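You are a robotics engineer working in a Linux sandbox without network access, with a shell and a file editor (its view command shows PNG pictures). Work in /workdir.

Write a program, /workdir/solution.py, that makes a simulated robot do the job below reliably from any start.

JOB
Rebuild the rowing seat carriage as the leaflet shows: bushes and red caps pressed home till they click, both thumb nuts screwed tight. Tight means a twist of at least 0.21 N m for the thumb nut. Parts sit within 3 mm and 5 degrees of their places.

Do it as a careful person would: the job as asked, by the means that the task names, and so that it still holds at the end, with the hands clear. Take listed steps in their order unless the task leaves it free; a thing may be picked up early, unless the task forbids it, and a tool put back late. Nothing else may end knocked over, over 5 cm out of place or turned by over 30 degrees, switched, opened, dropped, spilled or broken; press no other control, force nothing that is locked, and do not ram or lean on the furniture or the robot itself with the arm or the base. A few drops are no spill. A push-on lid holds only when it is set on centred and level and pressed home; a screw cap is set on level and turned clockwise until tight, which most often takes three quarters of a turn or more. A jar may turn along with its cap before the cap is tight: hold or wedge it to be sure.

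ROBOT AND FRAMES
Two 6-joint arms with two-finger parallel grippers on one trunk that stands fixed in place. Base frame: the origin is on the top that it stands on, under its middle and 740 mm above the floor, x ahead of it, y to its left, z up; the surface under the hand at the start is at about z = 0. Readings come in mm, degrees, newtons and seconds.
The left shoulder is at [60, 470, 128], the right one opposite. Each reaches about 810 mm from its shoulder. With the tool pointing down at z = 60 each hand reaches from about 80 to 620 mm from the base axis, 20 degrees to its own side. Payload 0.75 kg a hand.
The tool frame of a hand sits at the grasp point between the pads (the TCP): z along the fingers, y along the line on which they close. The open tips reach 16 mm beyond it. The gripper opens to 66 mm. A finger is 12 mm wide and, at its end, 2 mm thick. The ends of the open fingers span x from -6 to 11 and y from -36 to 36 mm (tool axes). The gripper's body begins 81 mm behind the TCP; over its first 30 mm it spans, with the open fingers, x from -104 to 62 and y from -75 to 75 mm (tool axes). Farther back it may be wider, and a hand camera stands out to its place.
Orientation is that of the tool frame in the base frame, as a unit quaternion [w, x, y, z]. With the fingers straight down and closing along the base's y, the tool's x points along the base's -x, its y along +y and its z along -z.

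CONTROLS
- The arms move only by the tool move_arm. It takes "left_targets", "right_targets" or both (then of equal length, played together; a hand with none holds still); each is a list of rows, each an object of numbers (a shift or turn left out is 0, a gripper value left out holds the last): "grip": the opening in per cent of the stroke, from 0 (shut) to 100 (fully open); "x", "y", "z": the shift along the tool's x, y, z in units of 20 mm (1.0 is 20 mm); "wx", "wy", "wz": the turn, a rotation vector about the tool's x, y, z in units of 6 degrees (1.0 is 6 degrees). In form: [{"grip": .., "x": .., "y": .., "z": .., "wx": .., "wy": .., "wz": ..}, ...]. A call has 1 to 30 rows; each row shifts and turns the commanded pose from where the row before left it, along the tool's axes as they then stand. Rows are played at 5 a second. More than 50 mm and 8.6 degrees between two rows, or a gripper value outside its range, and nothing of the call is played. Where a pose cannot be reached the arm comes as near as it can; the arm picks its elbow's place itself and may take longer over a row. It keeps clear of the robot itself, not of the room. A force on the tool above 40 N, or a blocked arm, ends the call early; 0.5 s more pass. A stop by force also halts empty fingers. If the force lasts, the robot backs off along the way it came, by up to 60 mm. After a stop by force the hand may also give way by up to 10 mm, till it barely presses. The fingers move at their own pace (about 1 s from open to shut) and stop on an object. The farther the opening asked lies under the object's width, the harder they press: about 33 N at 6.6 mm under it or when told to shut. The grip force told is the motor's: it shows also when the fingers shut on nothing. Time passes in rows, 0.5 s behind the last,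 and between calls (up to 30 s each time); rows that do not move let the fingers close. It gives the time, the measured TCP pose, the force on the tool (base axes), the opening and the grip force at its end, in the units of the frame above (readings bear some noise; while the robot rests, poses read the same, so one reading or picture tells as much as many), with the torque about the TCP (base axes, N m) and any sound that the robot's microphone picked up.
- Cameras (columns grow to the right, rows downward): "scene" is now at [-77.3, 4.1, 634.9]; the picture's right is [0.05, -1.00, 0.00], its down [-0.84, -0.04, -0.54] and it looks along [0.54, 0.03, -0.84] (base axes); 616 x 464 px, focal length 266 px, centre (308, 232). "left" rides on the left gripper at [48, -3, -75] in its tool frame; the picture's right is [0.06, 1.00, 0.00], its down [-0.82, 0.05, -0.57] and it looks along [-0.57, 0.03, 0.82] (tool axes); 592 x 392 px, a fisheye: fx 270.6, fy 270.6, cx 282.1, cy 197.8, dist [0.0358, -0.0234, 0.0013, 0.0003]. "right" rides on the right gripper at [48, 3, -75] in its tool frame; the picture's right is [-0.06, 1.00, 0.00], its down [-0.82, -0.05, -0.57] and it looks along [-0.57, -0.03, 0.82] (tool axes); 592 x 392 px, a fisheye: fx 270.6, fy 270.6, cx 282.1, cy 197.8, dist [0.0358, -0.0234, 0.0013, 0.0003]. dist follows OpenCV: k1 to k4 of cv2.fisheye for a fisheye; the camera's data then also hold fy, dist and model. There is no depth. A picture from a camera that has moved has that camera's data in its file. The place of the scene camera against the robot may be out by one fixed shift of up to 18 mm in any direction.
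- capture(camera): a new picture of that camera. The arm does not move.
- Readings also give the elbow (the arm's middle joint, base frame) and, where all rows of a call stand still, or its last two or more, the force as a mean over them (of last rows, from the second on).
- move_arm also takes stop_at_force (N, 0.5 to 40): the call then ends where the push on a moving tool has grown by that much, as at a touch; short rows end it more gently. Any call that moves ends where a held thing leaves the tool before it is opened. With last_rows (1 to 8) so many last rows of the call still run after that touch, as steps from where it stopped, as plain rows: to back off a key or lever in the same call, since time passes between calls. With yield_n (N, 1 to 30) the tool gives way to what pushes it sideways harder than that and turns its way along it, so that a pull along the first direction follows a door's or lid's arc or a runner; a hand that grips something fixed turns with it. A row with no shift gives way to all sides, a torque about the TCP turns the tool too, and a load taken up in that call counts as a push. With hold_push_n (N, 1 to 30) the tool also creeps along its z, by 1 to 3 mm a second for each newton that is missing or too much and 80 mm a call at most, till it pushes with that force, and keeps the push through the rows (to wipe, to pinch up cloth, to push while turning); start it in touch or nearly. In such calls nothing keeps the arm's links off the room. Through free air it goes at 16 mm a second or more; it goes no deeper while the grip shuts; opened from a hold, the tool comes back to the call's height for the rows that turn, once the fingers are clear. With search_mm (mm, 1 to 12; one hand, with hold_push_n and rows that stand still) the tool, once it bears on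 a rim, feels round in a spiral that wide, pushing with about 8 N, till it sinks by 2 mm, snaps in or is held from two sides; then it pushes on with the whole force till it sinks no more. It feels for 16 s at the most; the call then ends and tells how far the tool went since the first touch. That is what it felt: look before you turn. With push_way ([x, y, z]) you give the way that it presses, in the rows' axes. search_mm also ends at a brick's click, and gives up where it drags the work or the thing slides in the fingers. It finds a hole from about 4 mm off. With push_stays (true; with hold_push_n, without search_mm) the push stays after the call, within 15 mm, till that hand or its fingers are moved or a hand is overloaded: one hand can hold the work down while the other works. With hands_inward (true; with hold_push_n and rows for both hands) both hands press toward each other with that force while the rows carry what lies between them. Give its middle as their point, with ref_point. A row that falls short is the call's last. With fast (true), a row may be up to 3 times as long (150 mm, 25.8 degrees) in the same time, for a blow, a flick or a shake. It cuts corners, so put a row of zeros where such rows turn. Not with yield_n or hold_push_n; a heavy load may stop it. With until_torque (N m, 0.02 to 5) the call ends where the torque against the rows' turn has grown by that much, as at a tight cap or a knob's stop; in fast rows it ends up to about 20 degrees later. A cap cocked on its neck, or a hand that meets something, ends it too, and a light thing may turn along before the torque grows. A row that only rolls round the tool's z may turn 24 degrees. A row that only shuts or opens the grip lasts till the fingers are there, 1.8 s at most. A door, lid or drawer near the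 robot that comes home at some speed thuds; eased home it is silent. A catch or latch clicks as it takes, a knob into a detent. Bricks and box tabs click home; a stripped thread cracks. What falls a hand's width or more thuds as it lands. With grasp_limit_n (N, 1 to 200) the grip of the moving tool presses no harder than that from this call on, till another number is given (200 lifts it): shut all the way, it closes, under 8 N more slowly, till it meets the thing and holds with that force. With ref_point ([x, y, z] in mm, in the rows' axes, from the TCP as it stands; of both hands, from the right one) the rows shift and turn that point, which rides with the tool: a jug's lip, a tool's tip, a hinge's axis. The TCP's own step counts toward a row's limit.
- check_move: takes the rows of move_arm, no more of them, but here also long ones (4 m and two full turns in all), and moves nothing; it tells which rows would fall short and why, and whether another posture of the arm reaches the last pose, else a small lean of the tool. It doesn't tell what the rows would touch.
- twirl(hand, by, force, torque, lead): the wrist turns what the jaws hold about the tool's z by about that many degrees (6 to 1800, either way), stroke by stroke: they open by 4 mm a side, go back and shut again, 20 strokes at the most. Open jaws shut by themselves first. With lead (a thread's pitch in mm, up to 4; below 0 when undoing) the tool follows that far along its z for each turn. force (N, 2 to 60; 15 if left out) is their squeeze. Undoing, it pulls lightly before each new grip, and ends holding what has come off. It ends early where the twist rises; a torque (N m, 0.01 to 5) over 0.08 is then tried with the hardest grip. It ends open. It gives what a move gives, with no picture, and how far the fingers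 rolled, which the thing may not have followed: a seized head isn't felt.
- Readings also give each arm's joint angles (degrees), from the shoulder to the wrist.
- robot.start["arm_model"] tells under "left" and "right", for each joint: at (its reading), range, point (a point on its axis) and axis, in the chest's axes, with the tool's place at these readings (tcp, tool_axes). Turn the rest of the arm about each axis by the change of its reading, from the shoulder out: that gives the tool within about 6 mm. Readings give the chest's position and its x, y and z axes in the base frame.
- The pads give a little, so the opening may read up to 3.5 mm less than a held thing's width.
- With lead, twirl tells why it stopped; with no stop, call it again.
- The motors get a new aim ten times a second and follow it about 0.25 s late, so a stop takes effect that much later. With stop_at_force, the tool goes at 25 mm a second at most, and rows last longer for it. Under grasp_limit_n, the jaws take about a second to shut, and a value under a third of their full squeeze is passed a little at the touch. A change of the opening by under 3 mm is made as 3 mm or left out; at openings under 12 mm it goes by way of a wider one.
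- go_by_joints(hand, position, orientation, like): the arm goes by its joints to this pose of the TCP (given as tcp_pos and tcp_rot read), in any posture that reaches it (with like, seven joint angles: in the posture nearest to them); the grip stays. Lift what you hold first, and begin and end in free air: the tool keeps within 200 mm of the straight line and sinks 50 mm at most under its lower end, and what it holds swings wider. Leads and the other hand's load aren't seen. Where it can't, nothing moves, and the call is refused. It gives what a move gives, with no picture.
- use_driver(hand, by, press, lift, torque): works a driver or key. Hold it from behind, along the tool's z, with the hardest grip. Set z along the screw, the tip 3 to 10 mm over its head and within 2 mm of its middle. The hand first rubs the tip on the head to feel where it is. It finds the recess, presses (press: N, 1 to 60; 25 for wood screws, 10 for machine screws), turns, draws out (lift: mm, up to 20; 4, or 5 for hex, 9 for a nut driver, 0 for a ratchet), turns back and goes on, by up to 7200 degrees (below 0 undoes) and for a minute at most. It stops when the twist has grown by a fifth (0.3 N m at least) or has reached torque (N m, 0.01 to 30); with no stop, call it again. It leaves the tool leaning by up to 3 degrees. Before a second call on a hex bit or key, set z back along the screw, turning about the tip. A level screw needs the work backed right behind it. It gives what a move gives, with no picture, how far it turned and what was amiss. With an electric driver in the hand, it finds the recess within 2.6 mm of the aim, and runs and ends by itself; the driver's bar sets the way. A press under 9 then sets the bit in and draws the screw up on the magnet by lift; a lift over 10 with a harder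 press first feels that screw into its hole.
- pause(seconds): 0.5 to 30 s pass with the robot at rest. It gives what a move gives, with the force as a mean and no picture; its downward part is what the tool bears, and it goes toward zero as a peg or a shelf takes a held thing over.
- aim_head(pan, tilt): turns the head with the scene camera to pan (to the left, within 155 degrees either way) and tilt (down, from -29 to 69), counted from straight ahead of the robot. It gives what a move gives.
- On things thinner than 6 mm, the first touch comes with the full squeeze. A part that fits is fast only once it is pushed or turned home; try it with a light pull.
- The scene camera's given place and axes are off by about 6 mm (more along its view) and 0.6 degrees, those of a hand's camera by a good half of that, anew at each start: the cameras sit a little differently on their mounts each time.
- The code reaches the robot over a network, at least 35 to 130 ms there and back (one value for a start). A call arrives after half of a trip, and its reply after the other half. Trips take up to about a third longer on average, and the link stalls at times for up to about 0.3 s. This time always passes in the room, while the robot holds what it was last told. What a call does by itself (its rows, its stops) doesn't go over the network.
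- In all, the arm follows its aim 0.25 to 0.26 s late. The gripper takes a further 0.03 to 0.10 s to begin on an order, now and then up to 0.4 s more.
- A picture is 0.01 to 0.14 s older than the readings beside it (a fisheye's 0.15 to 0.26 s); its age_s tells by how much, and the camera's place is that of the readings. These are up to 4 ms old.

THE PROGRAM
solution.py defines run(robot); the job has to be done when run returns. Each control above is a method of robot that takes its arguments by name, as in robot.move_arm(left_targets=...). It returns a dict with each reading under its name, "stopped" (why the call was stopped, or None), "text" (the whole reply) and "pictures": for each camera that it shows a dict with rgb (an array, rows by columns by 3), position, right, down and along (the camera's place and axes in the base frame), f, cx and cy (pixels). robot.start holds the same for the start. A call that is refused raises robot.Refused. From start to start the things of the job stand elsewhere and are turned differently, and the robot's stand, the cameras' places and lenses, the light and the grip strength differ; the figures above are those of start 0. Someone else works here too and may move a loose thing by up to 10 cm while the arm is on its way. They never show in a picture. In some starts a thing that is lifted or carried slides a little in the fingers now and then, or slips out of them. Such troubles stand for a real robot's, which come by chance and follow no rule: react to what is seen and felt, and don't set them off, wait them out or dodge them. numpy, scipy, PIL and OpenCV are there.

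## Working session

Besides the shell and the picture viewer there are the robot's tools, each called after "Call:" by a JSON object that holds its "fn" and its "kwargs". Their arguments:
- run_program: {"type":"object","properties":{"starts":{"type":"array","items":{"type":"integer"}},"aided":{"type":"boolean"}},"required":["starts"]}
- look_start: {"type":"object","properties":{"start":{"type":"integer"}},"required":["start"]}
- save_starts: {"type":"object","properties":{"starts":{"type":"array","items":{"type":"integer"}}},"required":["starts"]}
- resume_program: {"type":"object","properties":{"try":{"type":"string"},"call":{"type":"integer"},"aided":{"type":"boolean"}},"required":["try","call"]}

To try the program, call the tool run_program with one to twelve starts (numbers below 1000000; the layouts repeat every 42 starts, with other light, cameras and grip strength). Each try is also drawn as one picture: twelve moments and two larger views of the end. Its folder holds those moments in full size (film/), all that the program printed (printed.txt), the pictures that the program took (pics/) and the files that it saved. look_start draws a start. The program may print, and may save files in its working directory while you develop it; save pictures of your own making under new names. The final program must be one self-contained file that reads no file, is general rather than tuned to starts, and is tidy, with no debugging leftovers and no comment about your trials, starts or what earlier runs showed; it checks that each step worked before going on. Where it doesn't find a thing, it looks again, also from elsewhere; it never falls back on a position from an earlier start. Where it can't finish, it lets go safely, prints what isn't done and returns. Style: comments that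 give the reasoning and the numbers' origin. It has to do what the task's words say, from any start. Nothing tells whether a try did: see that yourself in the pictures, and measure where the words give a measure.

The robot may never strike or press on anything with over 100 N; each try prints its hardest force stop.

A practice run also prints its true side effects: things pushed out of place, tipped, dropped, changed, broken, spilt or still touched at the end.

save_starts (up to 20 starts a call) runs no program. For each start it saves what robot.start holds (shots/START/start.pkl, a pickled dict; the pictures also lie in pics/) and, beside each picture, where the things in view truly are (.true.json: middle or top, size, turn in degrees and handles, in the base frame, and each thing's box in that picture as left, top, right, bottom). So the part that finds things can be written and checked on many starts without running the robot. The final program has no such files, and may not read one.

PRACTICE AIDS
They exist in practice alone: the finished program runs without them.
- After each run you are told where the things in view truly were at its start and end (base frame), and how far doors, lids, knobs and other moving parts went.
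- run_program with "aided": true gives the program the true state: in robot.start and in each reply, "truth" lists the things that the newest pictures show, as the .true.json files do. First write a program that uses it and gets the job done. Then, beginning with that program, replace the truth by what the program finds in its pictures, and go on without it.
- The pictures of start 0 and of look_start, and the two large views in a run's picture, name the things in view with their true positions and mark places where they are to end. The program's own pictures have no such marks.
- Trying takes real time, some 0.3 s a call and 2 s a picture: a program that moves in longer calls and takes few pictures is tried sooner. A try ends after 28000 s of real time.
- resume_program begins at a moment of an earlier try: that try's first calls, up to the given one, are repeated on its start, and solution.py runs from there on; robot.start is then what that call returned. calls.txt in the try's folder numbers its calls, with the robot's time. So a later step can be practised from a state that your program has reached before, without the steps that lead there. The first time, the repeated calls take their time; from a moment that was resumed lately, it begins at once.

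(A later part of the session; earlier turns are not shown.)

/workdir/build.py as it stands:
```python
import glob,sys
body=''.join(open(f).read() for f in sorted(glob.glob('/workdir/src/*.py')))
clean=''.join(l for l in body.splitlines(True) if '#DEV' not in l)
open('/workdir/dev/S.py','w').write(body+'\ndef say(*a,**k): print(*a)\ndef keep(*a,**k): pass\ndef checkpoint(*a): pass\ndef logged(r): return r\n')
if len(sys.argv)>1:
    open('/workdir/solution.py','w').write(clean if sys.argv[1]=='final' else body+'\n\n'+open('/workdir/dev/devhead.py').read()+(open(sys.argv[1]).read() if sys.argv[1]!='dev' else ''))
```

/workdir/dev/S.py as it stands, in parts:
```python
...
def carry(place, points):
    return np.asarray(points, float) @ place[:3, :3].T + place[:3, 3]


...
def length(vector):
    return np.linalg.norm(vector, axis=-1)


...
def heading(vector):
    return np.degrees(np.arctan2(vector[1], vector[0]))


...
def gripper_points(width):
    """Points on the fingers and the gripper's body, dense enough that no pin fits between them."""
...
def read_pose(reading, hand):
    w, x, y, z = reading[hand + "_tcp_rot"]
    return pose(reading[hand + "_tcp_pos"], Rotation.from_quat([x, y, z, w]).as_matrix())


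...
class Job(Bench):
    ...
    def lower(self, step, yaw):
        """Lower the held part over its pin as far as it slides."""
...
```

```bash
cd /workdir && cat dev/x3.py; cat dev/log.py; cat dev/replay.py; grep -n "STEP 11" -A45 runs/016_start5/notes.txt | cut -c1-330
```

```text
def tell(h,tag): say(tag,h.reading['stopped'],[l for l in h.reading['text'].splitlines() if not l.startswith(('left','right_','chest','head','time'))],h.reading['right_torque'],h.width,(invert(h.belief.frame())@h.tool())[:3,3])
def run(robot):
    robot=logged(robot); job=Job(robot); h=job.right
    try:
        job.survey()
        v=job.scene(); P=spot_plate(v,(length(GROUND-h.chain.shoulder)<640)&(abs(carry(invert(job.belief.frame()),GROUND)[...,:2])>TRAY_HALF+10).any(-1))
        for yaw,tilt,d in((0,0,200),(90,0,130),(-90,0,130),(0,25,130)):
            w=h.look_at(P[:3,3],leaning(heading(P[:3,3]-h.chain.shoulder)+yaw,tilt),d); keep('plate',w,place=P); job.room.carve(w,3,330)
        for kind,pins,seat in((RING,AXLES[:1],28),(SEAT_ROLLER,AXLES[:1],36),(BUSH,AXLES[:1],74),(GUIDE_ROLLER,THIN_PINS[:1],28),(SLEEVE,THIN_PINS[:1],50)):
            for pin in pins:
                job.fetch(kind); yaw=job.thread(pin,seat)
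                if kind is BUSH: job.press(pin,90,17,yaw); keep('pressed',h.look())
        pin=THIN_PINS[1]; job.fetch(CAP); yaw=job.aim(pin,93)
        h.reach(h.standing(job.on_pin(pin,78),yaw),38); tell(h,'cap'); h.let_go(30); keep('cap',h.look())
        pin=AXLES[1]; job.fetch(NUT); yaw=job.aim(pin,93)
        h.reach(h.standing(job.on_pin(pin,90),yaw),8); tell(h,'nut')
        for _ in range(3):
            h.note(robot.twirl(hand='right',by=1080,force=15,torque=.35,lead=1.25)); tell(h,'twirl')
            if h.reading['stopped']: break
        h.command,h.sure=read_pose(h.reading,'right'),False
        h.let_go(35); keep('nut',h.look())
        h.rest()
    except Exception:
        say(traceback.format_exc()); print('failed')
import pickle,time
class Log:
    """Records every call and reply of a practice run."""
    def __init__(s,robot):
        s.r=robot; s.start=robot.start; s.Refused=robot.Refused; s.f=open('log.pkl','wb'); pickle.dump(('start',{},robot.start),s.f)
        s.n=0; s.t=0; s.pics=0; s.truth=None
    def __getattr__(s,n):
        f=getattr(s.r,n)
        def g(**k):
            try: r=f(**k)
            except s.Refused as e:
                s.n+=1; pickle.dump((n,k,{'refused':str(e)}),s.f); raise
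            s.n+=1; s.t=r.get('time_s',s.t); s.pics+=n=='capture'; s.truth=r.get('truth')
            pickle.dump((n,k,r),s.f); s.f.flush(); return r
        return g
def read(path):
    out=[];f=open(path,'rb')
    while True:
        try: out.append(pickle.load(f))
        except (EOFError,pickle.UnpicklingError): return out
import sys; sys.path.insert(0,'/workdir/dev')
from S import *; from log import read
np.set_printoptions(precision=2,suppress=True,linewidth=200)
def jac(ch,q):
    return np.array([step_to(ch.pose(q+d),ch.pose(q)) for d in .01*np.eye(6)]).T/.01
def torques(ch,q,r,h):
    J=jac(ch,q); return (J[:3].T@np.array(r[h+'_force'])/1000+np.radians(J[3:]).T@np.array(r[h+'_torque']))*57.296
def commands(L,h):
    """yield (index, name, args, reply, list of commanded poses)"""
    cmd=None
    for i,(n,k,r) in enumerate(L):
        path=[]
        if n=='go_by_joints' and k['hand']==h:
            w,x,y,z=k['orientation']; cmd=pose(k['position'],Rotation.from_quat([x,y,z,w]).as_matrix()); path=[cmd]
        elif n=='move_arm' and h+'_targets' in k and cmd is not None:
            for row in k[h+'_targets']:
                cmd=cmd@pose([20*row.get(a,0) for a in 'xyz'],turn([6*row.get(a,0) for a in('wx','wy','wz')])); path.append(cmd)
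        if path: yield i,n,k,r,path
def crop(v,pix,size=360,gam=1,pts=(),pad=8):
    lo,hi=pix.min(0),pix.max(0); c=np.round((lo+hi)/2); s=int((hi-lo).max()/2+pad)
    im=cv2.getRectSubPix(v.rgb,(2*s+1,2*s+1),tuple(map(float,c)))
    im=cv2.resize((255*(im[:,:,::-1]/255.)**gam).astype(np.uint8),(size,size),interpolation=cv2.INTER_CUBIC); k=size/(2*s+1)
    for u in pts: cv2.circle(im,tuple((((u-c+s+.5)*k-.5)*16).astype(int)),14,(0,255,0),-1,cv2.LINE_AA,4)
    return im[::-1,::-1].copy() if v.dist is not None else im
def hand_view(L,i,arms):
    """view of capture i with the given arms' beliefs"""
    h=L[i][1]['camera']; a=arms[h]; r=[x[2] for x in L[:i] if h+'_tcp_pos' in x[2]][-1]; a.note(r)
    class R:
        def capture(s,camera): return L[i][2]
    a.robot=R(); return a.picture()
def new_arms(L):
    class R: start=L[0][2]
    b=Belief(); arms={h:Arm(R,h,b) for h in('left','right')}
    for h,a in arms.items(): a.find_fingers(R.start['pictures'][h])
    return arms
class End(BaseException): pass
class Replay:
    """Gives the logged replies in order."""
    class Refused(Exception): pass
    def __init__(s,run,stop=10**9):
        import glob
        s.L=read(glob.glob(f'/workdir/runs/{run}/log.pkl')[0]); s.start=s.L[0][2]; s.n=0; s.stop=stop
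    def __getattr__(s,n):
        def g(**k):
            s.n+=1
            if s.n>=len(s.L) or s.n>s.stop or s.L[s.n][0]!=n: s.n-=1; s.asked=n,k; raise End()
            if 'refused' in s.L[s.n][2]: raise s.Refused(s.L[s.n][2]['refused'])
            return s.L[s.n][2]
        return g
def heightmap(room,marks=()):
    im=cv2.applyColorMap(np.clip(room.heights*255/300,0,255).astype(np.uint8),cv2.COLORMAP_TURBO); im=cv2.resize(im,None,fx=3,fy=3,interpolation=0)
    px=lambda p:tuple((((np.array(p[:2])-CORNER)/CELL+.5)*3)[::-1].astype(int).tolist())
    for pl,sh in room.things(): cv2.polylines(im,[cv2.convexHull(np.array([px(p) for p in carry(pl,sh.hull)]))],True,(255,255,255),1)
    for p in marks: cv2.circle(im,px(p),2,(0,255,0),-1)
    return im[::-1,::-1].copy()
462:[630 p128 t1224] STEP 11 thumb nut
463-[630 p128 t1224] candidate thumb nut 2.42 right [ 471.2 -128.    12.5] [0. 0. 1.] 0.50 24.74 0
464-[632 p129 t1230]    sees thumb nut [ 475.2 -126.5   12.5] 0 0.88;
465-[632 p129 t1230] candidate thumb nut -5.98 right [ 475.2 -126.5   12.5] [0. 0. 1.] 0.88 24.59 0
466-[634 p130 t1232]    near 0.75 [-1.9 -1.4  2.8  0.  -0.   5.1]
467-[635 p130 t1235]    settle [ 0.7 -1.1  1.   0.3 -0.2 -0.3]
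468-[636 p130 t1237]    reach [-0.6 -0.7  0.3 -0.1 -0.2  0.2] [1.0, -0.2, 1.0] 
469-[637 p130 t1238]    grip 28.50 32.00 [-1.0, -0.2, 3.7]
470-[639 p131 t1239]    load thumb nut 0.76 [-0.7 -0.2 29.5] [ -0.4   0.1 -57.3] 28.50
471-[641 p132 t1244]    load thumb nut 0.77 [ 3.1  0.  27.6] [-10.6  -0.2 -56.3] 28.50
472-[641 p132 t1244]    frame right 0.93 58 [ 0.1  0.9 -0.7  0.2  0.2  0.5]
473-[642 p132 t1247]    settle [-1.5 -1.8 -1.8 -0.4  0.3 -0.1]
474-[643 p132 t1248]    settle [-0.4 -3.3  1.7 -0.5  0.2  0.1]
475-[644 p132 t1249]    settle [-2.8 -0.3 -2.4 -0.8  0.  -0.1]
476-[645 p132 t1251]    settle [  2.5   0.6 -10.2  -0.4   0.4   0.2]
477-[645 p132 t1251] TROUBLE the arm does not get where it should
478-[648 p133 t1258]    load thumb nut 0.75 [ 3.5  0.  27.2] [-11.2  -0.  -56.2] 28.50
479-[648 p133 t1258]    frame right 0.86 59 [ 0.5 -0.2 -0.5  0.  -0.   0. ]
480-[650 p134 t1261]    load thumb nut 0.75 [ 3.7  0.  26.7] [-11.1   0.1 -56.2] 28.50
481-[650 p134 t1261]    frame right 0.91 64 [-0.3 -0.1 -0.8 -0.   0.1  0.2]
482-[652 p135 t1267]    load thumb nut 0.81 [ 3.7 -0.1 26.8] [-11.2  -0.  -56.2] 28.50
483-[652 p135 t1267]    frame right 0.91 54 [ 1.4 -2.1 -0.5 -0.1  0.1 -0.3]
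484-[653 p136 t1267]    load thumb nut 0.81 [ 3.7 -0.1 26.8] [-11.2  -0.  -56.2] 28.50
485-[653 p136 t1267] hand over 0.52 (array([ 460., -100.,    0.]), 120)
486-[655 p137 t1270]    load thumb nut 0.83 [ 3.6 -0.  27. ] [-11.2  -0.1 -56.2] 28.50
487-[656 p137 t1273]    reach [  0.3  -0.5 -12.3   0.   -0.2  -0.2] [-2.1, -1.4, -0.7] row 7 (right hand): the force on the tool changed
488-[657 p137 t1274]    reach [ -1.2  -1.9 -12.2  -0.4   0.3  -0.1] [-1.1, -0.9, 0.2] row 5 (right hand): the force on the tool changed
489-[659 p137 t1277] candidate thumb nut 0.30 right [461.3 -98.   12.5] [0. 0. 1.] 2.00 -2.18 0
490-[662 p138 t1283]    sees thumb nut [456.8 -92.8  12.5] 0 0.90;
491-[662 p138 t1283] candidate thumb nut -5.93 right [456.8 -92.8  12.5] [0. 0. 1.] 0.90 28.55 0
492-[664 p139 t1286]    near 0.71 [ -0.4  -0.8   0.5   0.   -0.  -15.1]
493-[665 p139 t1288]    settle [ 0.5  1.1  1.5  0.2 -0.  -0.1]
494-[666 p139 t1289]    reach [0.8 0.6 0.6 0.1 0.1 0.1] [0.9, -0.7, 0.9] 
495-[667 p139 t1291]    grip 28.50 33.30 [-1.2, -1.6, 3.4]
496-[669 p140 t1292]    load thumb nut 0.80 [ 2.  -0.1 24.5] [ -9.7  -0.  -56.5] 28.50
497-[669 p140 t1292] hand over 0.52 (array([ 460., -100.,    0.]), 120)
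498-[671 p141 t1297]    load thumb nut 0.86 [ 2.1 -0.  24.3] [ -9.8  -0.  -56.4] 28.50
499-[672 p141 t1300]    reach [ -0.1   2.6 -12.2   0.   -0.2   0.1] [0.6, -0.5, 0.0] row 8 (right hand): the force on the tool changed
500-[673 p141 t1301]    reach [ -1.6   1.4 -12.   -0.3   0.3   0.2] [4.3, 3.7, 2.3] row 4 (right hand): the force on the tool changed
501-[675 p141 t1304] candidate thumb nut 0.18 right [ 461.7 -101.3   12.5] [0. 0. 1.] 2.00 27.54 0
502-[678 p142 t1308]    sees thumb nut [457.5 -96.8  12.5] 0 0.88;
503-[678 p142 t1308] candidate thumb nut -5.98 right [457.5 -96.8  12.5] [0. 0. 1.] 0.88 28.19 0
504-[680 p143 t1310]    near 0.73 [ -0.3   0.1   0.3  -0.   -0.1 -13.3]
505-[681 p143 t1312]    settle [-1.7  3.1  1.2  0.3 -0.2  0.1]
506-[682 p143 t1314]    settle [ 2.2 -1.7  1.5 -0.  -0.2  0.5]
507-[683 p143 t1315]    settle [-3.6  2.5 -0.5 -0.1  0.2 -0.1]
```

```bash
cd /workdir && cat runs/016_start5/printed.txt | head -60; ls runs/016_start5; cat dev/t39.py dev/t40.py dev/t43.py dev/truth.py
```

```text
calls.txt
film
film.png
kept.pkl
log.pkl
notes.txt
pics
printed.txt
solution.py
states.pkl
# collect all move calls with bookkeeping; strip pictures
from replay import *
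import pickle,glob,sys
out={}
for f in sorted(glob.glob(f'/workdir/runs/{sys.argv[1]}_start*/log.pkl')):
    L=read(f)
    out[f.split('/')[-2]]=[(n,k,{a:b for a,b in r.items() if a not in('truth',) and (a!='pictures' or i==0)}|({'cam':{c:{a:b for a,b in p.items() if a!='rgb'} for c,p in r['pictures'].items()}} if 'pictures' in r and i else {})) for i,(n,k,r) in enumerate(L)]
pickle.dump(out,open(f'/workdir/tmp/moves{sys.argv[1]}.pkl','wb'))
from replay import *
import pickle
D=pickle.load(open('/workdir/tmp/moves016.pkl','rb'))
rows=[]
for run,L in D.items():
  for h in('right','left'):
    ch=Chain(L[0][2],h); cmd=None; prev=None
    for i,(n,k,r) in enumerate(L):
        if 'refused' in r: continue
        mine=k.get('hand')==h or h+'_targets' in k
        if not mine: continue
        q=ch.angles(read_pose(r,h)); path=[]
        if n=='go_by_joints':
            w,x,y,z=k['orientation']; cmd=pose(k['position'],Rotation.from_quat([x,y,z,w]).as_matrix()); age=0; path=[cmd]
        elif n=='move_arm' and cmd is not None:
            for row in k[h+'_targets']:
                cmd=cmd@pose([20*row.get(a,0) for a in 'xyz'],turn([6*row.get(a,0) for a in('wx','wy','wz')])); path.append(cmd)
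            age+=1
        if r['stopped'] or n=='twirl' or 'hold_push_n' in k or 'as near as' in r['text']: cmd=None
        rows.append(dict(run=run,h=h,i=i,n=n,q=q,qc=None if cmd is None else ch.angles(cmd),tau=torques(ch,q,r,h),lev=ch.levers(q),age=age,stop=r['stopped'],k=k,w=r[h+'_width'],g=r[h+'_grip_force'],prev=prev,path=[ch.angles(p) for p in path],F=np.array(r[h+'_force'])))
        prev=q
pickle.dump(rows,open('/workdir/tmp/rows016.pkl','wb'))
from replay import *
import pickle,sys
np.set_printoptions(precision=2,suppress=True,linewidth=220)
R=pickle.load(open('/workdir/tmp/rows016.pkl','rb'))
run,a,b=sys.argv[1],int(sys.argv[2]),int(sys.argv[3])
for r in R:
    if r['run']==run and r['h']=='right' and a<=r['i']<=b:
        k=r['k']; n=len(k.get('right_targets',[]))
        print(r['i'],r['n'][:4],n,'S' if 'stop_at_force' in k else ' ','X' if r['stop'] else ' ',r['q'].round(1),'dq',(r['q']-r['prev']).round(1),'e',None if r['qc'] is None else r['q']-r['qc'])
import json,pickle,numpy as np
def truth(s):
    out=[]
    for c in ['scene','left','right']:
        for t in json.load(open(f'/workdir/shots/{s}/pics/000_{c}.true.json'))['things']:
            if not any(o['name']==t['name'] and o.get('centre')==t.get('centre') for o in out): out.append(t)
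    return out
def start(s): return pickle.load(open(f'/workdir/shots/{s}/start.pkl','rb'))
if __name__=='__main__':
    import collections
    for s in range(44):
        T=truth(s); d=start(s)
        f=[t for t in T if t['name']=='carriage frame']; p=[t for t in T if t['name']=='side plate']
        print(s,len(T),'F',[(t['centre'],t['yaw'],t['size']) for t in f],'P',[(t['centre'],t['yaw'],t['tilt'],t['foot_top_z']) for t in p], d['left_tcp_pos'],d['right_tcp_pos'])
    print(collections.Counter((t['name'],tuple(t['size']),t['tilt'],tuple(t['foot_top_z'])) for s in range(44) for t in truth(s) if t['name']!='side plate'))
```

```bash
cd /workdir && grep -h "twirl" runs/016_start*/notes.txt runs/01[345]*/notes.txt | cut -c1-520 | head -50
```

```text
[419 p103 t811]    twirl stops so far: 1, the hardest at 43 N fingers rolled: 361.0 strokes: 6 65.80 [ 13.   69.  120.3]
[423 p103 t906]    twirl stops so far: 1, the hardest at 43 N fingers rolled: 323.0 strokes: 7 65.90 [ 14.8  73.7 125. ]
[426 p103 t980]    twirl stops so far: 1, the hardest at 43 N fingers rolled: 116.0 strokes: 4 65.90 [ 12.9  71.9 112.8]
[430 p103 t1066]    twirl stops so far: 1, the hardest at 43 N fingers rolled: 272.0 strokes: 7 65.60 [ 12.7  71.2 112.5]
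[434 p103 t1138]    twirl stops so far: 1, the hardest at 43 N fingers rolled: 427.0 strokes: 4 65.80 [ 13.6  74.  118.6]
[447 p104 t1233]    twirl stops so far: 1, the hardest at 43 N fingers rolled: 220.0 strokes: 4 65.90 [ 12.5  72.2 117. ]
[450 p104 t1309]    twirl stops so far: 1, the hardest at 43 N fingers rolled: 95.0 strokes: 4 65.80 [ 13.8  71.2 121.3]
[453 p104 t1384]    twirl stops so far: 1, the hardest at 43 N fingers rolled: 44.0 strokes: 4 stopped: the twist at the wrist rose to the torque asked for 65.90 [ 10.9  73.9 112.4]
[472 p108 t1437]    twirl stops so far: 1, the hardest at 43 N fingers rolled: 200.0 strokes: 2 stopped: the grip shut on nothing 0.00 [ 12.9 -72.9 132. ]
[554 p132 t1617]    twirl stops so far: 1, the hardest at 43 N fingers rolled: 320.0 strokes: 3 stopped: the grip shut on nothing 0.00 [ 17.4 -66.1 125.9]
[677 p169 t1896]    twirl stops so far: 1, the hardest at 43 N fingers rolled: 590.0 strokes: 4 stopped: the grip shut on nothing 0.00 [ 10.6 -68.4 125.5]
[705 p178 t1996]    twirl stops so far: 1, the hardest at 43 N fingers rolled: 720.0 strokes: 6 44.50 [ 12.  -73.9 117.8]
[708 p178 t2000]    twirl stops so far: 1, the hardest at 43 N fingers rolled: 0.0 strokes: 0 stopped: the grip shut on nothing 11.00 [ 14.2 -68.9 127.2]
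[733 p186 t2080]    twirl stops so far: 1, the hardest at 43 N fingers rolled: 460.0 strokes: 3 stopped: the grip shut on nothing 0.00 [ 16.2 -68.3 130.7]
[415 p102 t792]    twirl stops so far: 1, the hardest at 43 N fingers rolled: 720.0 strokes: 7 44.20 [ 13.8  69.5 121.7]
[419 p102 t857]    twirl stops so far: 1, the hardest at 43 N fingers rolled: 720.0 strokes: 5 65.60 [ 12.3  68.4 114.8]
[423 p102 t921]    twirl stops so far: 1, the hardest at 43 N fingers rolled: 221.0 strokes: 4 stopped: the twist at the wrist rose to the torque asked for 66.00 [ 14.5  71.  118.3]
[444 p107 t971]    twirl stops so far: 1, the hardest at 43 N fingers rolled: 190.0 strokes: 2 stopped: the grip shut on nothing 0.00 [ 15.  -68.3 131.4]
[611 p175 t979]    twirl fingers rolled: 30.0 strokes: 1 stopped: the grip shut on nothing 0.00 [ 12.5  71.6 128.5]
[729 p210 t1269]    twirl fingers rolled: 431.0 strokes: 7 44.80 [ 11.3  76.  129.7]
[732 p210 t1276]    twirl fingers rolled: 0.0 strokes: 0 stopped: the jaws are shut, and hold nothing 0.00 [ 14.2  71.7 128.1]
[758 p218 t1373]    twirl fingers rolled: 450.0 strokes: 3 stopped: the grip shut on nothing 0.00 [ 16.2  69.  123.3]
[875 p253 t1652]    twirl heard: thud fingers rolled: 300.0 strokes: 3 stopped: the grip shut on nothing 0.00 [  7.8  69.1 118.9]
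[371 p91 t688]    twirl fingers rolled: 0.0 strokes: 0 stopped: the grip shut on nothing 0.00 [  9.   67.9 129.9]
[459 p115 t858]    twirl fingers rolled: 40.0 strokes: 1 stopped: the grip shut on nothing 0.00 [ 11.4  69.8 129.5]
[555 p143 t1045]    twirl fingers rolled: 60.0 strokes: 1 stopped: the grip shut on nothing 0.00 [ 13.1  72.6 142.7]
[590 p156 t1143]    twirl fingers rolled: 210.0 strokes: 2 stopped: the grip shut on nothing 0.00 [ 14.6  66.1 118.4]
[828 p232 t1595]    twirl fingers rolled: 130.0 strokes: 2 stopped: the grip shut on nothing 0.20 [ 12.   66.6 129. ]
[694 p145 t1400]    twirl stops so far: 1, the hardest at 44 N fingers rolled: 337.0 strokes: 5 65.50 [ 13.3  71.2 123.3]
[698 p145 t1476]    twirl stops so far: 1, the hardest at 44 N fingers rolled: 140.0 strokes: 4 65.90 [ 12.   69.8 113.2]
[701 p145 t1550]    twirl stops so far: 1, the hardest at 44 N fingers rolled: 448.0 strokes: 4 65.90 [ 11.5  70.9 116.4]
[707 p145 t1633]    twirl stops so far: 1, the hardest at 44 N fingers rolled: 308.0 strokes: 4 65.50 [ 11.3  70.3 112.2]
[711 p145 t1701]    twirl stops so far: 1, the hardest at 44 N fingers rolled: 122.0 strokes: 4 65.90 [ 13.   70.4 119.1]
[726 p146 t1788]    twirl stops so far: 1, the hardest at 44 N fingers rolled: 192.0 strokes: 4 65.90 [ 12.6  70.3 114.9]
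[729 p146 t1863]    twirl stops so far: 1, the hardest at 44 N fingers rolled: 128.0 strokes: 4 65.90 [ 11.7  68.5 113.3]
[732 p146 t1929]    twirl stops so far: 1, the hardest at 44 N fingers rolled: 80.0 strokes: 2 stopped: the twist at the wrist rose to the torque asked for 65.90 [  9.1  70.8 113.1]
[768 p155 t2024]    twirl stops so far: 1, the hardest at 44 N fingers rolled: 720.0 strokes: 5 44.80 [ 13.3 -70.3 127.1]
[771 p155 t2078]    twirl stops so far: 1, the hardest at 44 N fingers rolled: 720.0 strokes: 5 44.80 [ 13.8 -67.8 117.5]
[774 p155 t2118]    twirl stops so far: 1, the hardest at 44 N fingers rolled: 298.0 strokes: 4 stopped: the twist at the wrist rose to the torque asked for 44.80 [ 14.3 -69.  122.6]
[436 p109 t782]    twirl heard: thud, thud, thud, thud stops so far: 1, the hardest at 41 N fingers rolled: 0.0 strokes: 0 stopped: the grip shut on nothing 0.00 [ 14.   68.9 126.3]
[453 p127 t1002]    twirl fingers rolled: 583.0 strokes: 5 66.00 [ 12.6  71.9 113.6]
[456 p127 t1080]    twirl fingers rolled: 274.0 strokes: 6 66.00 [ 12.7  69.3 115.9]
[459 p127 t1166]    twirl fingers rolled: 510.0 strokes: 6 65.50 [ 13.3  72.6 121. ]
[463 p127 t1236]    twirl fingers rolled: 294.0 strokes: 4 65.80 [ 13.8  69.3 114.6]
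[466 p127 t1266]    twirl fingers rolled: 100.0 strokes: 4 stopped: the twist at the wrist rose to the torque asked for 44.40 [ 13.2  70.7 122.9]
[514 p140 t1390]    twirl fingers rolled: 720.0 strokes: 5 44.90 [ 11.4 -70.6 128.1]
[517 p140 t1445]    twirl fingers rolled: 720.0 strokes: 5 44.90 [ 13.7 -69.2 121.8]
[520 p140 t1486]    twirl fingers rolled: 329.0 strokes: 4 stopped: the twist at the wrist rose to the torque asked for 45.40 [ 11.8 -68.4 116.8]
[213 p59 t439] twirl None ['fingers rolled: 910.0', 'strokes: 8'] [0.0, 0.07, 0.04] 44.80 [ 13.3 -69.9 121.2]
[214 p59 t510] twirl the twist at the wrist rose to the torque asked for ['fingers rolled: 772.0', 'strokes: 7', 'stopped: the twist at the wrist rose to the torque asked for'] [0.0, 0.06, 0.0] 44.50 [ 12.  -70.4 110.2]
```

```bash
cd /workdir && cat > dev/t45.py <<'E'
from replay import *
import pickle
D=pickle.load(open('/workdir/tmp/moves016.pkl','rb'))
L=D['016_start9']
for i,(n,k,r) in enumerate(L):
    if n=='twirl':
        print(i,r['text']); print(L[i-1][2]['text']); break
E
cd dev && python3 t45.py; grep -n "STEP 11" -A70 ../runs/016_start9/notes.txt | cut -c1-230
```

```text
453 time_s: 1001.5
left_tcp_pos: [227.0, 471.0, 330.9]
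left_tcp_rot: [0.0, -0.001, 1.0, -0.001]
left_force: [-0.8, -0.5, -0.3]
left_mean force: [-0.02, 0.07, 0.03]
left_torque: [-0.01, 0.03, 0.0]
left_width: 65.5
left_grip_force: 0.1
left_joint angles: [-0.5, -32.2, 0.0, 99.2, 0.1, 112.9, -0.4]
left_elbow: [-48.9, 469.0, 414.0]
right_tcp_pos: [329.0, -6.2, 112.2]
right_tcp_rot: [0.007, 0.696, 0.718, -0.008]
right_force: [1.9, 4.3, 0.3]
right_mean force: [1.6, 3.35, 1.24]
right_torque: [0.04, 0.02, 0.04]
right_width: 66.0
right_grip_force: 0.1
right_joint angles: [60.1, 40.4, 0.0, 50.7, -0.6, 89.9, 148.2]
right_elbow: [179.8, -262.0, 317.8]
chest position: [-0.0, -0.0, 128.1]
chest axes: [[1.0, 0.0, 0.0], [0.0, 1.0, 0.0], [0.0, 0.0, 1.0]]
head pan, tilt: [0.0, 60.1]
fingers rolled: 583.0
strokes: 5
time_s: 921.0
left_tcp_pos: [227.0, 471.0, 330.9]
left_tcp_rot: [0.0, -0.001, 1.0, -0.001]
left_force: [-0.4, 0.5, 0.3]
left_torque: [0.01, 0.01, -0.02]
left_width: 65.5
left_grip_force: 0.1
left_joint angles: [-0.5, -32.2, 0.0, 99.2, 0.1, 112.9, -0.4]
left_elbow: [-48.9, 469.0, 414.0]
right_tcp_pos: [329.5, -6.0, 129.2]
right_tcp_rot: [0.013, 0.637, 0.771, 0.003]
right_force: [-0.9, -1.5, -2.2]
right_torque: [0.1, 0.13, 0.02]
right_width: 28.6
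right_grip_force: 32.8
right_joint angles: [60.4, 39.4, 0.0, 49.4, -1.5, 91.2, 139.5]
right_elbow: [177.0, -263.8, 322.3]
right joints allow a turn about the tool's z of: [30.0, -310.0]
chest position: [-0.0, -0.0, 128.1]
chest axes: [[1.0, 0.0, 0.0], [0.0, 1.0, 0.0], [0.0, 0.0, 1.0]]
head pan, tilt: [0.0, 60.1]
stopped in row 5 (right hand): the force on the tool changed by as much as was asked; the commanded pose now lies on the row's line, as far along as the tool got
330:[421 p119 t875] STEP 11 thumb nut
331-[421 p119 t875] candidate thumb nut 0.04 right [ 127.2 -149.5   12.5] [0. 0. 1.] 0.98 78.15 0
332-[423 p120 t880]    sees push cap [  83.2 -164.     8. ] 0 0.98; thumb nut [ 128.  -148.    12.5] 0 0.87;
333-[423 p120 t880] candidate thumb nut -5.94 right [ 128.  -148.    12.5] [0. 0. 1.] 0.87 78.08 0
334-[425 p121 t882]    near 0.75 [-0.4 -0.6  2.2  0.  -0.  -2.3]
335-[426 p121 t884]    settle [ 0.3 -0.3 -0.  -0.   0.1  0.2]
336-[427 p121 t885]    reach [0.3 0.6 1.5 0.4 0.1 0.1] [-1.2, 0.2, 1.2] 
337-[428 p121 t886]    grip 28.60 33.50 [-0.4, 0.0, 1.9]
338-[430 p122 t888]    load thumb nut 0.83 [ 1.8 -0.2 26.8] [ -9.7   0.3 -56.5] 28.60
339-[430 p122 t888] hand over 0.21 (array([ 180., -120.,    0.]), 60)
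340-[432 p123 t890]    load thumb nut 0.74 [ 2.  -0.2 26.5] [ -9.8   0.2 -56.5] 28.60
341-[433 p123 t893]    reach [ -0.5  -0.9 -12.4   0.3  -0.1  -0. ] [0.9, 1.5, 3.6] row 7 (right hand): the force on the tool changed
342-[434 p123 t894]    reach [ -1.1  -3.  -12.4  -0.5   0.3  -0. ] [-0.5, 1.4, 1.4] row 4 (right hand): the force on the tool changed
343-[436 p123 t897] candidate thumb nut 0.10 right [ 181.2 -116.8   12.5] [0. 0. 1.] 2.00 71.06 0
344-[439 p124 t900]    sees push cap [  82.5 -164.8    8. ] 0 0.92; thumb nut [ 185.5 -112.8   12.5] 0 0.87;
345-[439 p124 t900] candidate thumb nut -5.95 right [ 185.5 -112.8   12.5] [0. 0. 1.] 0.87 70.64 0
346-[441 p125 t902]    near 0.77 [-0.7 -1.2  0.9  0.   0.  16.6]
347-[442 p125 t905]    settle [-0.3  0.1  0.7  0.3 -0.1 -0.2]
348-[443 p125 t907]    reach [ 0.3  1.  -0.3  0.2 -0.1 -0.2] [0.5, 0.3, 1.5] 
349-[444 p125 t908]    grip 28.60 33.20 [-0.1, -0.8, 7.4]
350-[446 p126 t909]    load thumb nut 0.76 [-1.4 -0.2 28.5] [ -0.3   0.  -57.3] 28.60
351-[448 p127 t915]    load thumb nut 0.62 [-1.6 -0.3 28.9] [ -1.   -0.1 -57.3] 28.60
352-[448 p127 t915]    frame right 0.86 63 [ 0.3  0.3 -1.1  0.1  0.  -0.2]
353-[449 p127 t917]    settle [-1.1 -0.5 -5.1 -0.7  0.3  0. ]
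354-[450 p127 t918]    settle [ 0.9  1.   4.8  0.5 -0.2 -0.1]
355-[451 p127 t919]    settle [-0.8 -1.   0.3 -0.   0.2  0.2]
356-[452 p127 t921]    reach [ 0.1  0.1 -7.6 -0.4  0.3  0.1] [-0.9, -1.5, -2.2] row 5 (right hand): the force on the tool changed
357-[453 p127 t1002]    twirl fingers rolled: 583.0 strokes: 5 66.00 [ 12.6  71.9 113.6]
358-[455 p127 t1004]    settle [-0.6  0.5  3.5  0.4 -0.   0. ]
359-[456 p127 t1080]    twirl fingers rolled: 274.0 strokes: 6 66.00 [ 12.7  69.3 115.9]
360-[458 p127 t1082]    settle [-0.4  0.7  0.2  0.   0.3 -0.2]
361-[459 p127 t1166]    twirl fingers rolled: 510.0 strokes: 6 65.50 [ 13.3  72.6 121. ]
362-[461 p127 t1168]    settle [-0.2 -0.4  4.5  0.5 -0.2  0.1]
363-[462 p127 t1169]    settle [ 0.8 -0.3  0.7 -0.  -0.2 -0.3]
364-[463 p127 t1236]    twirl fingers rolled: 294.0 strokes: 4 65.80 [ 13.8  69.3 114.6]
365-[465 p127 t1239]    settle [-1.1 -0.1 -0.9 -0.2  0.  -0. ]
366-[466 p127 t1266]    twirl fingers rolled: 100.0 strokes: 4 stopped: the twist at the wrist rose to the torque asked for 44.40 [ 13.2  70.7 122.9]
367-[469 p128 t1269]    check 0.80 [-0.4 -0.   1.4  0.  -0.  14.3]
368-[469 p128 t1269] STEP 12 thumb nut
369-[469 p128 t1269] candidate thumb nut 5.14 right [ 640.  -324.    12.5] [0. 0. 1.] 0.98 -105.87 -24
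370-[472 p129 t1277]    sees thumb nut [ 636.  -322.5   12.5] 0 0.50;
371-[472 p129 t1277] candidate thumb nut 1.22 right [ 636.  -322.5   12.5] [0. 0. 1.] 0.50 -105.64 -24
372-[474 p130 t1280]    near 0.96 [-0.5  0.1  3.7 -0.   0.  17.6]
373-[475 p130 t1282]    settle [ 0.8  1.4  4.2  0.3 -0.4  0. ]
374-[476 p130 t1283]    settle [-0.7 -0.8  1.  -0.  -0.  -0. ]
375-[477 p130 t1286]    reach [-1.8 -0.4 -5.2 -0.1  0.6 -0.2] [-3.4, -1.0, 0.7] 
376-[477 p130 t1286] TROUBLE the fingers met something above the thumb nut
377-[479 p131 t1290] loose push cap [ 492. -213.] 0 1.00; push cap [  82. -167.] 0 0.99; thumb nut [ 640. -324.] 0 0.98; thumb nut [438.  -2.] 0 0.73; thumb nut [730. 445.] 0 0.53;
378-[479 p131 t1290] candidate thumb nut 3.92 right [438.5  -1.8  12.5] [0. 0. 1.] 0.73 81.05 12
379-[481 p132 t1296]    sees
380-[481 p132 t1296] candidate thumb nut 5.12 right [ 640.  -324.    12.5] [0. 0. 1.] 0.98 29.13 36
381-[483 p133 t1301]    sees thumb nut [ 636.8 -324.    12.5] 0 0.38;
382-[483 p133 t1301] candidate thumb nut 4.19 right [ 636.8 -324.    12.5] [0. 0. 1.] 0.38 29.21 24
383-[485 p134 t1304]    near 0.53 [-0.9  0.   0.3 -0.1  0.  13.7]
384-[486 p134 t1306]    settle [ 2.4 -0.   2.8  0.2 -0.5  0. ]
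385-[487 p134 t1308]    settle [-2.3 -0.4 -2.7 -0.3  0.3  0. ]
386-[488 p134 t1309]    settle [1.1 0.5 2.2 0.1 0.1 0. ]
387-[489 p134 t1311]    reach [-1.7 -2.2 -6.8 -0.2  0.7 -0. ] [2.5, 0.8, -0.5] row 6 (right hand): the force on the tool changed
388-[490 p134 t1312]    reach [-2.2  0.4 -5.1 -0.4  0.6  0.3] [-0.5, 0.4, 0.6] 
389-[491 p134 t1314]    grip 28.30 33.60 [-1.2, 0.2, 2.7]
390-[493 p135 t1315]    load thumb nut 0.58 [12.3 -0.8 29.9] [-24.9   2.  -51.6] 28.30
391-[493 p135 t1315] hand over 0.47 (array([ 280., -320.,    0.]), 60)
392-[495 p136 t1320]    load thumb nut 0.76 [12.6 -0.7 29.3] [-25.    1.8 -51.5] 28.30
393-[496 p136 t1323]    reach [-1.2 -1.3 -9.4  0.   0.3  0.6] [0.2, 1.7, 1.2] row 9 (right hand): the force on the tool changed
394-[498 p136 t1326] candidate thumb nut 0.14 right [ 281.3 -318.8   12.5] [0. 0. 1.] 2.00 49.34 0
395-[501 p137 t1330]    sees thumb nut [ 283.2 -318.5   12.5] 0 0.88;
396-[501 p137 t1330] candidate thumb nut -5.95 right [ 283.2 -318.5   12.5] [0. 0. 1.] 0.88 34.16 0
397-[503 p138 t1332]    near 0.89 [-1.9 -0.7  0.3  0.   0.  19.7]
398-[504 p138 t1334]    settle [ 0.9 -0.1  0.8  0.1 -0.3  0.1]
399-[505 p138 t1336]    reach [ 0.2 -0.5  0.6  0.1 -0.3  0. ] [0.5, 0.8, 0.8] 
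400-[506 p138 t1337]    grip 28.60 33.30 [0.1, 0.3, 4.2]
```

```bash
cd /workdir && python3 build.py && cat > dev/t46.py <<'E'
from replay import *
import pickle
np.set_printoptions(precision=2,suppress=True,linewidth=220)
R=pickle.load(open('/workdir/tmp/rows016.pkl','rb'))
# last direction of command per joint
data={j:[] for j in range(6)}
for r in R:
    if r['qc'] is None or r['n']!='move_arm' or r['h']!='right' or len(r['path'])<4 or 'stop_at_force' in r['k']: continue
    P=np.array(r['path']); e=r['q']-r['qc']
    if abs(e).max()>6: continue
    for j in range(6):
        d=np.diff(P[:,j]); nz=np.flatnonzero(abs(d)>.02)
        if not len(nz): continue
        w=np.sign(d[nz[-1]]); k=len(d)-1
        while k>=0 and d[k]*w>=-.02: k-=1
        run=abs(P[-1,j]-P[k+1,j])
        data[j].append((int(r['run'].split('start')[1]),w,run,*r['lev'],r['q'][2],e[j],abs(d[nz[-1]]),len(d)-1-nz[-1],r['q'][4]))
for j in range(5):
    D=np.array(data[j]); D=D[(D[:,2]>(3.5 if j in(1,2) else 1.5))&(D[:,5]>30)]
    print('joint',j,len(D))
    for s in np.unique(D[:,0]):
        d=D[D[:,0]==s]; w=d[:,1]; lev=d[:,3 if j<2 else 4]; e=d[:,6]; one=np.ones(len(d))
        out=[]
        for F in ([one,w],[one,lev,w],[one,lev,w,w*lev]):
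            A=np.array(F).T; c=np.linalg.lstsq(A,e,rcond=None)[0]; res=e-A@c; out.append(f"{c} {res.std():.2f}")
        print(' ',int(s),len(d),' | '.join(out))
E
cd dev && python3 t46.py
```

```text
joint 0 799
  0 102 [-0.05 -0.26] 0.41 | [-0.1   0.07 -0.27] 0.41 | [-0.15  0.13 -0.4   0.17] 0.41
  1 23 [ 0.04 -0.32] 0.31 | [ 0.47 -0.59 -0.23] 0.28 | [ 0.27 -0.46 -0.74  0.66] 0.25
  2 114 [-0.02 -0.29] 0.29 | [-0.15  0.23 -0.3 ] 0.28 | [-0.15  0.22 -0.38  0.15] 0.28
  3 103 [ 0.11 -0.29] 0.24 | [-0.01  0.17 -0.3 ] 0.24 | [-0.05  0.22 -0.43  0.17] 0.24
  4 161 [ 0.03 -0.21] 0.24 | [-0.21  0.3  -0.23] 0.23 | [-0.25  0.35 -0.31  0.1 ] 0.23
  5 60 [ 0.14 -0.41] 0.24 | [ 0.43 -0.34 -0.37] 0.22 | [ 0.24 -0.15 -0.63  0.28] 0.22
  6 109 [ 0.05 -0.38] 0.42 | [ 0.19 -0.19 -0.37] 0.42 | [ 0.14 -0.13 -0.48  0.14] 0.42
  7 31 [ 0.2  -0.43] 0.39 | [ 0.58 -0.43 -0.36] 0.37 | [-0.47  0.57 -1.49  1.11] 0.35
  8 24 [ 0.1  -0.17] 0.36 | [-0.09  0.22 -0.21] 0.35 | [-0.08  0.22 -0.2  -0.01] 0.35
  9 72 [ 0.03 -0.24] 0.20 | [ 0.17 -0.18 -0.22] 0.20 | [ 0.07 -0.09 -0.42  0.24] 0.19
joint 1 866
  0 92 [ 0.69 -0.33] 0.50 | [-0.27  1.38 -0.51] 0.38 | [-0.13  1.36  0.19 -1.01] 0.28
  1 66 [ 0.71 -0.37] 0.35 | [-0.4   1.74 -0.48] 0.24 | [-0.54  2.05  0.05 -0.86] 0.20
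  2 109 [ 0.55 -0.26] 0.43 | [-0.09  1.16 -0.35] 0.33 | [-0.17  1.42  0.1  -0.86] 0.26
  3 102 [ 0.75 -0.42] 0.47 | [-0.39  1.66 -0.51] 0.25 | [-0.32  1.62 -0.09 -0.61] 0.21
  4 141 [ 0.78 -0.47] 0.41 | [-0.33  1.49 -0.61] 0.30 | [-0.17  1.37  0.02 -0.83] 0.25
  5 91 [ 1.03 -0.5 ] 0.52 | [-0.75  2.16 -0.68] 0.29 | [-0.58  1.98 -0.4  -0.33] 0.28
  6 96 [ 0.8  -0.39] 0.48 | [-0.53  1.83 -0.53] 0.29 | [-0.3   1.6   0.03 -0.75] 0.25
  7 29 [ 1.  -0.3] 0.56 | [-0.77  2.02 -0.65] 0.27 | [-0.89  2.14 -0.79  0.14] 0.27
  8 73 [ 0.99 -0.58] 0.37 | [-0.17  1.4  -0.65] 0.29 | [ 0.3   0.88  0.03 -0.78] 0.28
  9 67 [ 0.86 -0.36] 0.53 | [-0.46  1.69 -0.58] 0.28 | [-0.25  1.52 -0.11 -0.57] 0.24
joint 2 1076
  0 98 [ 0.52 -0.55] 0.49 | [ 0.38  0.15 -0.54] 0.48 | [-0.46  1.    0.46 -1.03] 0.48
  1 68 [ 0.44 -0.44] 0.29 | [ 0.44 -0.   -0.44] 0.29 | [ 4.   -3.67 -4.33  4.03] 0.27
  2 125 [ 0.48 -0.46] 0.45 | [ 0.37  0.13 -0.46] 0.45 | [ 0.37  0.14 -0.45 -0.02] 0.45
  3 115 [ 0.39 -0.34] 0.29 | [ 0.51 -0.13 -0.34] 0.29 | [ 0.64 -0.26 -0.64  0.33] 0.29
  4 159 [ 0.66 -0.49] 0.44 | [ 0.14  0.58 -0.5 ] 0.43 | [ 0.09  0.63 -0.23 -0.29] 0.43
  5 120 [ 0.38 -0.44] 0.52 | [ 1.08 -0.73 -0.45] 0.52 | [-0.44  0.83  1.22 -1.71] 0.52
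  6 114 [ 0.46 -0.48] 0.36 | [ 0.37  0.1  -0.48] 0.36 | [ 0.29  0.19 -0.15 -0.37] 0.36
  7 110 [ 0.66 -0.43] 0.65 | [ 3.   -2.39 -0.47] 0.64 | [ 4.46 -3.83 -2.86  2.42] 0.64
  8 87 [ 0.58 -0.47] 0.47 | [-1.46  2.09 -0.42] 0.47 | [-2.42  3.04  0.93 -1.37] 0.47
  9 80 [ 0.48 -0.36] 0.35 | [-0.13  0.64 -0.36] 0.34 | [-0.54  1.05  0.18 -0.56] 0.34
joint 3 568
  0 89 [ 0.03 -0.12] 0.29 | [ 0.06 -0.03 -0.12] 0.29 | [-0.05  0.08 -0.34  0.24] 0.29
  1 6 [-0.07 -0.04] 0.14 | [-1.17  1.12 -0.05] 0.12 | [-1.19  1.14 -0.28  0.24] 0.12
  2 79 [ 0.03 -0.17] 0.19 | [-0.04  0.1  -0.18] 0.19 | [-0.06  0.11 -0.25  0.09] 0.19
  3 79 [ 0.02 -0.22] 0.22 | [ 0.2  -0.22 -0.22] 0.22 | [ 0.19 -0.2  -0.37  0.18] 0.22
  4 150 [ 0.01 -0.17] 0.32 | [-0.09  0.11 -0.17] 0.32 | [-0.15  0.17 -0.37  0.22] 0.32
  5 37 [-0.03 -0.18] 0.15 | [ 0.51 -0.55 -0.18] 0.14 | [-0.49  0.46  1.5  -1.7 ] 0.12
  6 74 [ 0.06 -0.18] 0.39 | [ 0.12 -0.07 -0.18] 0.39 | [ 0.28 -0.25  0.27 -0.52] 0.39
  7 11 [-0.01 -0.22] 0.21 | [-0.34  0.31 -0.23] 0.21 | [-0.47  0.45  0.71 -0.89] 0.20
  8 13 [0.18 0.  ] 0.25 | [ 0.27 -0.08  0.  ] 0.25 | [ 1.68 -1.45  2.73 -2.71] 0.21
  9 30 [ 0.04 -0.19] 0.20 | [ 0.41 -0.39 -0.18] 0.19 | [ 0.46 -0.44 -0.08 -0.11] 0.19
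joint 4 1718
  0 179 [ 0.03 -0.09] 0.32 | [-0.32  0.38 -0.09] 0.31 | [-0.15  0.19  0.15 -0.26] 0.31
  1 114 [ 0.03 -0.13] 0.26 | [-0.22  0.27 -0.13] 0.26 | [-0.07  0.12  0.06 -0.21] 0.26
  2 188 [ 0.05 -0.07] 0.48 | [-0.39  0.52 -0.07] 0.47 | [-0.4   0.54 -0.15  0.1 ] 0.47
  3 201 [ 0.16 -0.05] 0.27 | [-0.21  0.41 -0.06] 0.27 | [-0.21  0.42 -0.07  0.02] 0.27
  4 265 [-0.03 -0.11] 0.29 | [-0.25  0.24 -0.11] 0.28 | [-0.25  0.25 -0.14  0.03] 0.28
  5 178 [ 0.15 -0.14] 0.37 | [ 0.27 -0.13 -0.14] 0.37 | [ 0.53 -0.4   0.33 -0.49] 0.37
  6 185 [ 0.12 -0.1 ] 0.56 | [ 0.06  0.08 -0.1 ] 0.56 | [ 0.2  -0.09  0.35 -0.51] 0.56
  7 150 [-0.03 -0.18] 0.43 | [-1.74  1.73 -0.18] 0.43 | [ 0.63 -0.66  3.46 -3.7 ] 0.41
  8 116 [-0.06 -0.09] 0.37 | [ 1.87 -1.98 -0.07] 0.37 | [ 1.81 -1.92 -0.19  0.12] 0.37
  9 142 [ 0.06 -0.08] 0.23 | [-0.08  0.15 -0.07] 0.23 | [-0.09  0.16 -0.09  0.02] 0.23
```

```bash
cd /workdir/dev && cat > t47.py <<'E'
from replay import *
import pickle
D=pickle.load(open('/workdir/tmp/moves016.pkl','rb'))
G=gripper_points(40)
for run,L in D.items():
    best=[]; shown=0
    for i,(n,k,r) in enumerate(L):
        if 'text' not in r: 
            print(run,i,r); continue
        for h in('right','left'):
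            if h+'_targets' in k or k.get('hand')==h:
                T=read_pose(r,h); P=carry(T,G); d=length(P[:,:2]); j=d.argmin()
                bad=[l for l in r['text'].splitlines() if 'body' in l or 'robot' in l.lower() and 'force' not in l]
                if bad and shown<3: shown+=1; print(run,i,h,T[:3,3],heading(-T[:3,0]).round(),T[:3,2],d[j].round(),P[j],G[j],bad[0][:200])
                if not bad: best.append((d[j].round(),i,h,P[j].round().tolist(),G[j].tolist()))
    print(run,sorted(best)[:2])
E
python3 t47.py | cut -c1-420
```

```text
016_start0 [(np.float64(41.0), 638, 'right', [35.0, -22.0, 144.0], [-104.0, 35.0, -135.0]), (np.float64(41.0), 639, 'right', [35.0, -21.0, 144.0], [-104.0, 35.0, -135.0])]
016_start1 [(np.float64(61.0), 9, 'left', [53.0, -31.0, 306.0], [40.0, 40.0, -220.0]), (np.float64(73.0), 79, 'right', [69.0, -27.0, 204.0], [-104.0, 35.0, -135.0])]
016_start2 685 right [  96.4 -287.1   46.3] -174.0 [ 0.66  0.05 -0.75] 219.0 [  16.05 -218.25  128.46] [   0.  -75. -111.] right hand out of reach, approached as far as the arm can: row 3 (row 3: the arm would meet the robot's body; short by 4.0 mm and 0.0 degrees)
016_start2 [(np.float64(4.0), 21, 'right', [3.0, -3.0, 352.0], [62.0, -15.0, -100.0]), (np.float64(10.0), 672, 'right', [10.0, 1.0, 371.0], [-22.0, 25.0, -111.0])]
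016_start3 896 left [286.7 393.2  78.4] 143.0 [ 0.44 -0.48 -0.76] 424.0 [214.98 365.37 160.57] [ 22.  75. -81.] left hand out of reach, approached as far as the arm can: row 11 (row 11: the arm would meet the robot's body; short by 9.0 mm and 0.0 degrees)
016_start3 899 left [297.  387.1  64.2] 142.0 [ 0.43 -0.48 -0.77] 425.0 [225.26 360.65 146.81] [ 22.  75. -81.] left hand out of reach, approached as far as the arm can: row 1 (row 1: the arm would meet the robot's body; short by 6.0 mm and 1.0 degrees)
016_start3 900 left [291.3 388.8  64. ] 142.0 [ 0.41 -0.47 -0.78] 424.0 [222.27 360.76 148.37] [ 22.  75. -81.] left hand out of reach, approached as far as the arm can: row 2 (row 2: the arm would meet the robot's body; short by 6.0 mm and 0.0 degrees)
016_start3 [(np.float64(64.0), 807, 'right', [64.0, -2.0, 126.0], [-22.0, 75.0, -81.0]), (np.float64(64.0), 808, 'right', [64.0, -2.0, 126.0], [-22.0, 75.0, -81.0])]
016_start4 [(np.float64(11.0), 663, 'right', [4.0, 11.0, 371.0], [-104.0, -35.0, -135.0]), (np.float64(13.0), 721, 'right', [2.0, 13.0, 118.0], [-104.0, 35.0, -92.0])]
016_start5 [(np.float64(61.0), 20, 'right', [60.0, 11.0, 207.0], [22.0, 75.0, -111.0]), (np.float64(61.0), 22, 'right', [61.0, 10.0, 153.0], [22.0, 75.0, -111.0])]
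016_start6 622 right [146.3 -53.1  40.9] -174.0 [ 0.64  0.09 -0.76] 33.0 [  8.42 -31.46 137.44] [ -40.  -40. -160.] right hand out of reach, approached as far as the arm can: row 5 (row 5: the arm would meet the robot's body; short by 4.0 mm and 0.0 degrees)
016_start6 625 right [ 82.2 -65.5 122.6] -175.0 [ 0.64  0.07 -0.76] 4.0 [  3.72   1.16 208.29] [   0.  -75. -111.] right hand out of reach, approached as far as the arm can: row 1 (row 1: the arm would meet the robot's body; short by 15.0 mm and 0.0 degrees)
016_start6 627 right [ 79.3 -66.4 130.6] -175.0 [ 0.65  0.06 -0.76] 2.0 [  1.21   1.38 215.77] [   0.  -75. -111.] right hand out of reach, approached as far as the arm can: row 1 (row 1: the arm would meet the robot's body; short by 6.0 mm and 2.0 degrees)
016_start6 778 {'refused': 'it found no way there; nothing moved'}
016_start6 793 {'refused': 'it found no way there; nothing moved'}
016_start6 797 {'refused': 'it found no way there; nothing moved'}
016_start6 800 {'refused': 'it found no way there; nothing moved'}
016_start6 [(np.float64(0.0), 803, 'right', [0.0, 0.0, 451.0], [22.0, -75.0, -111.0]), (np.float64(2.0), 626, 'right', [1.0, 1.0, 215.0], [0.0, -75.0, -111.0])]
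016_start7 [(np.float64(79.0), 134, 'right', [79.0, -8.0, 96.0], [22.0, 75.0, -81.0]), (np.float64(80.0), 131, 'right', [80.0, -8.0, 116.0], [22.0, 75.0, -81.0])]
016_start8 [(np.float64(39.0), 109, 'right', [37.0, 11.0, 163.0], [-104.0, 35.0, -92.0]), (np.float64(40.0), 107, 'right', [38.0, 13.0, 184.0], [-104.0, 35.0, -92.0])]
016_start9 [(np.float64(25.0), 269, 'right', [24.0, 7.0, 242.0], [0.0, 75.0, -111.0]), (np.float64(27.0), 271, 'right', [27.0, 5.0, 155.0], [0.0, 75.0, -111.0])]
```

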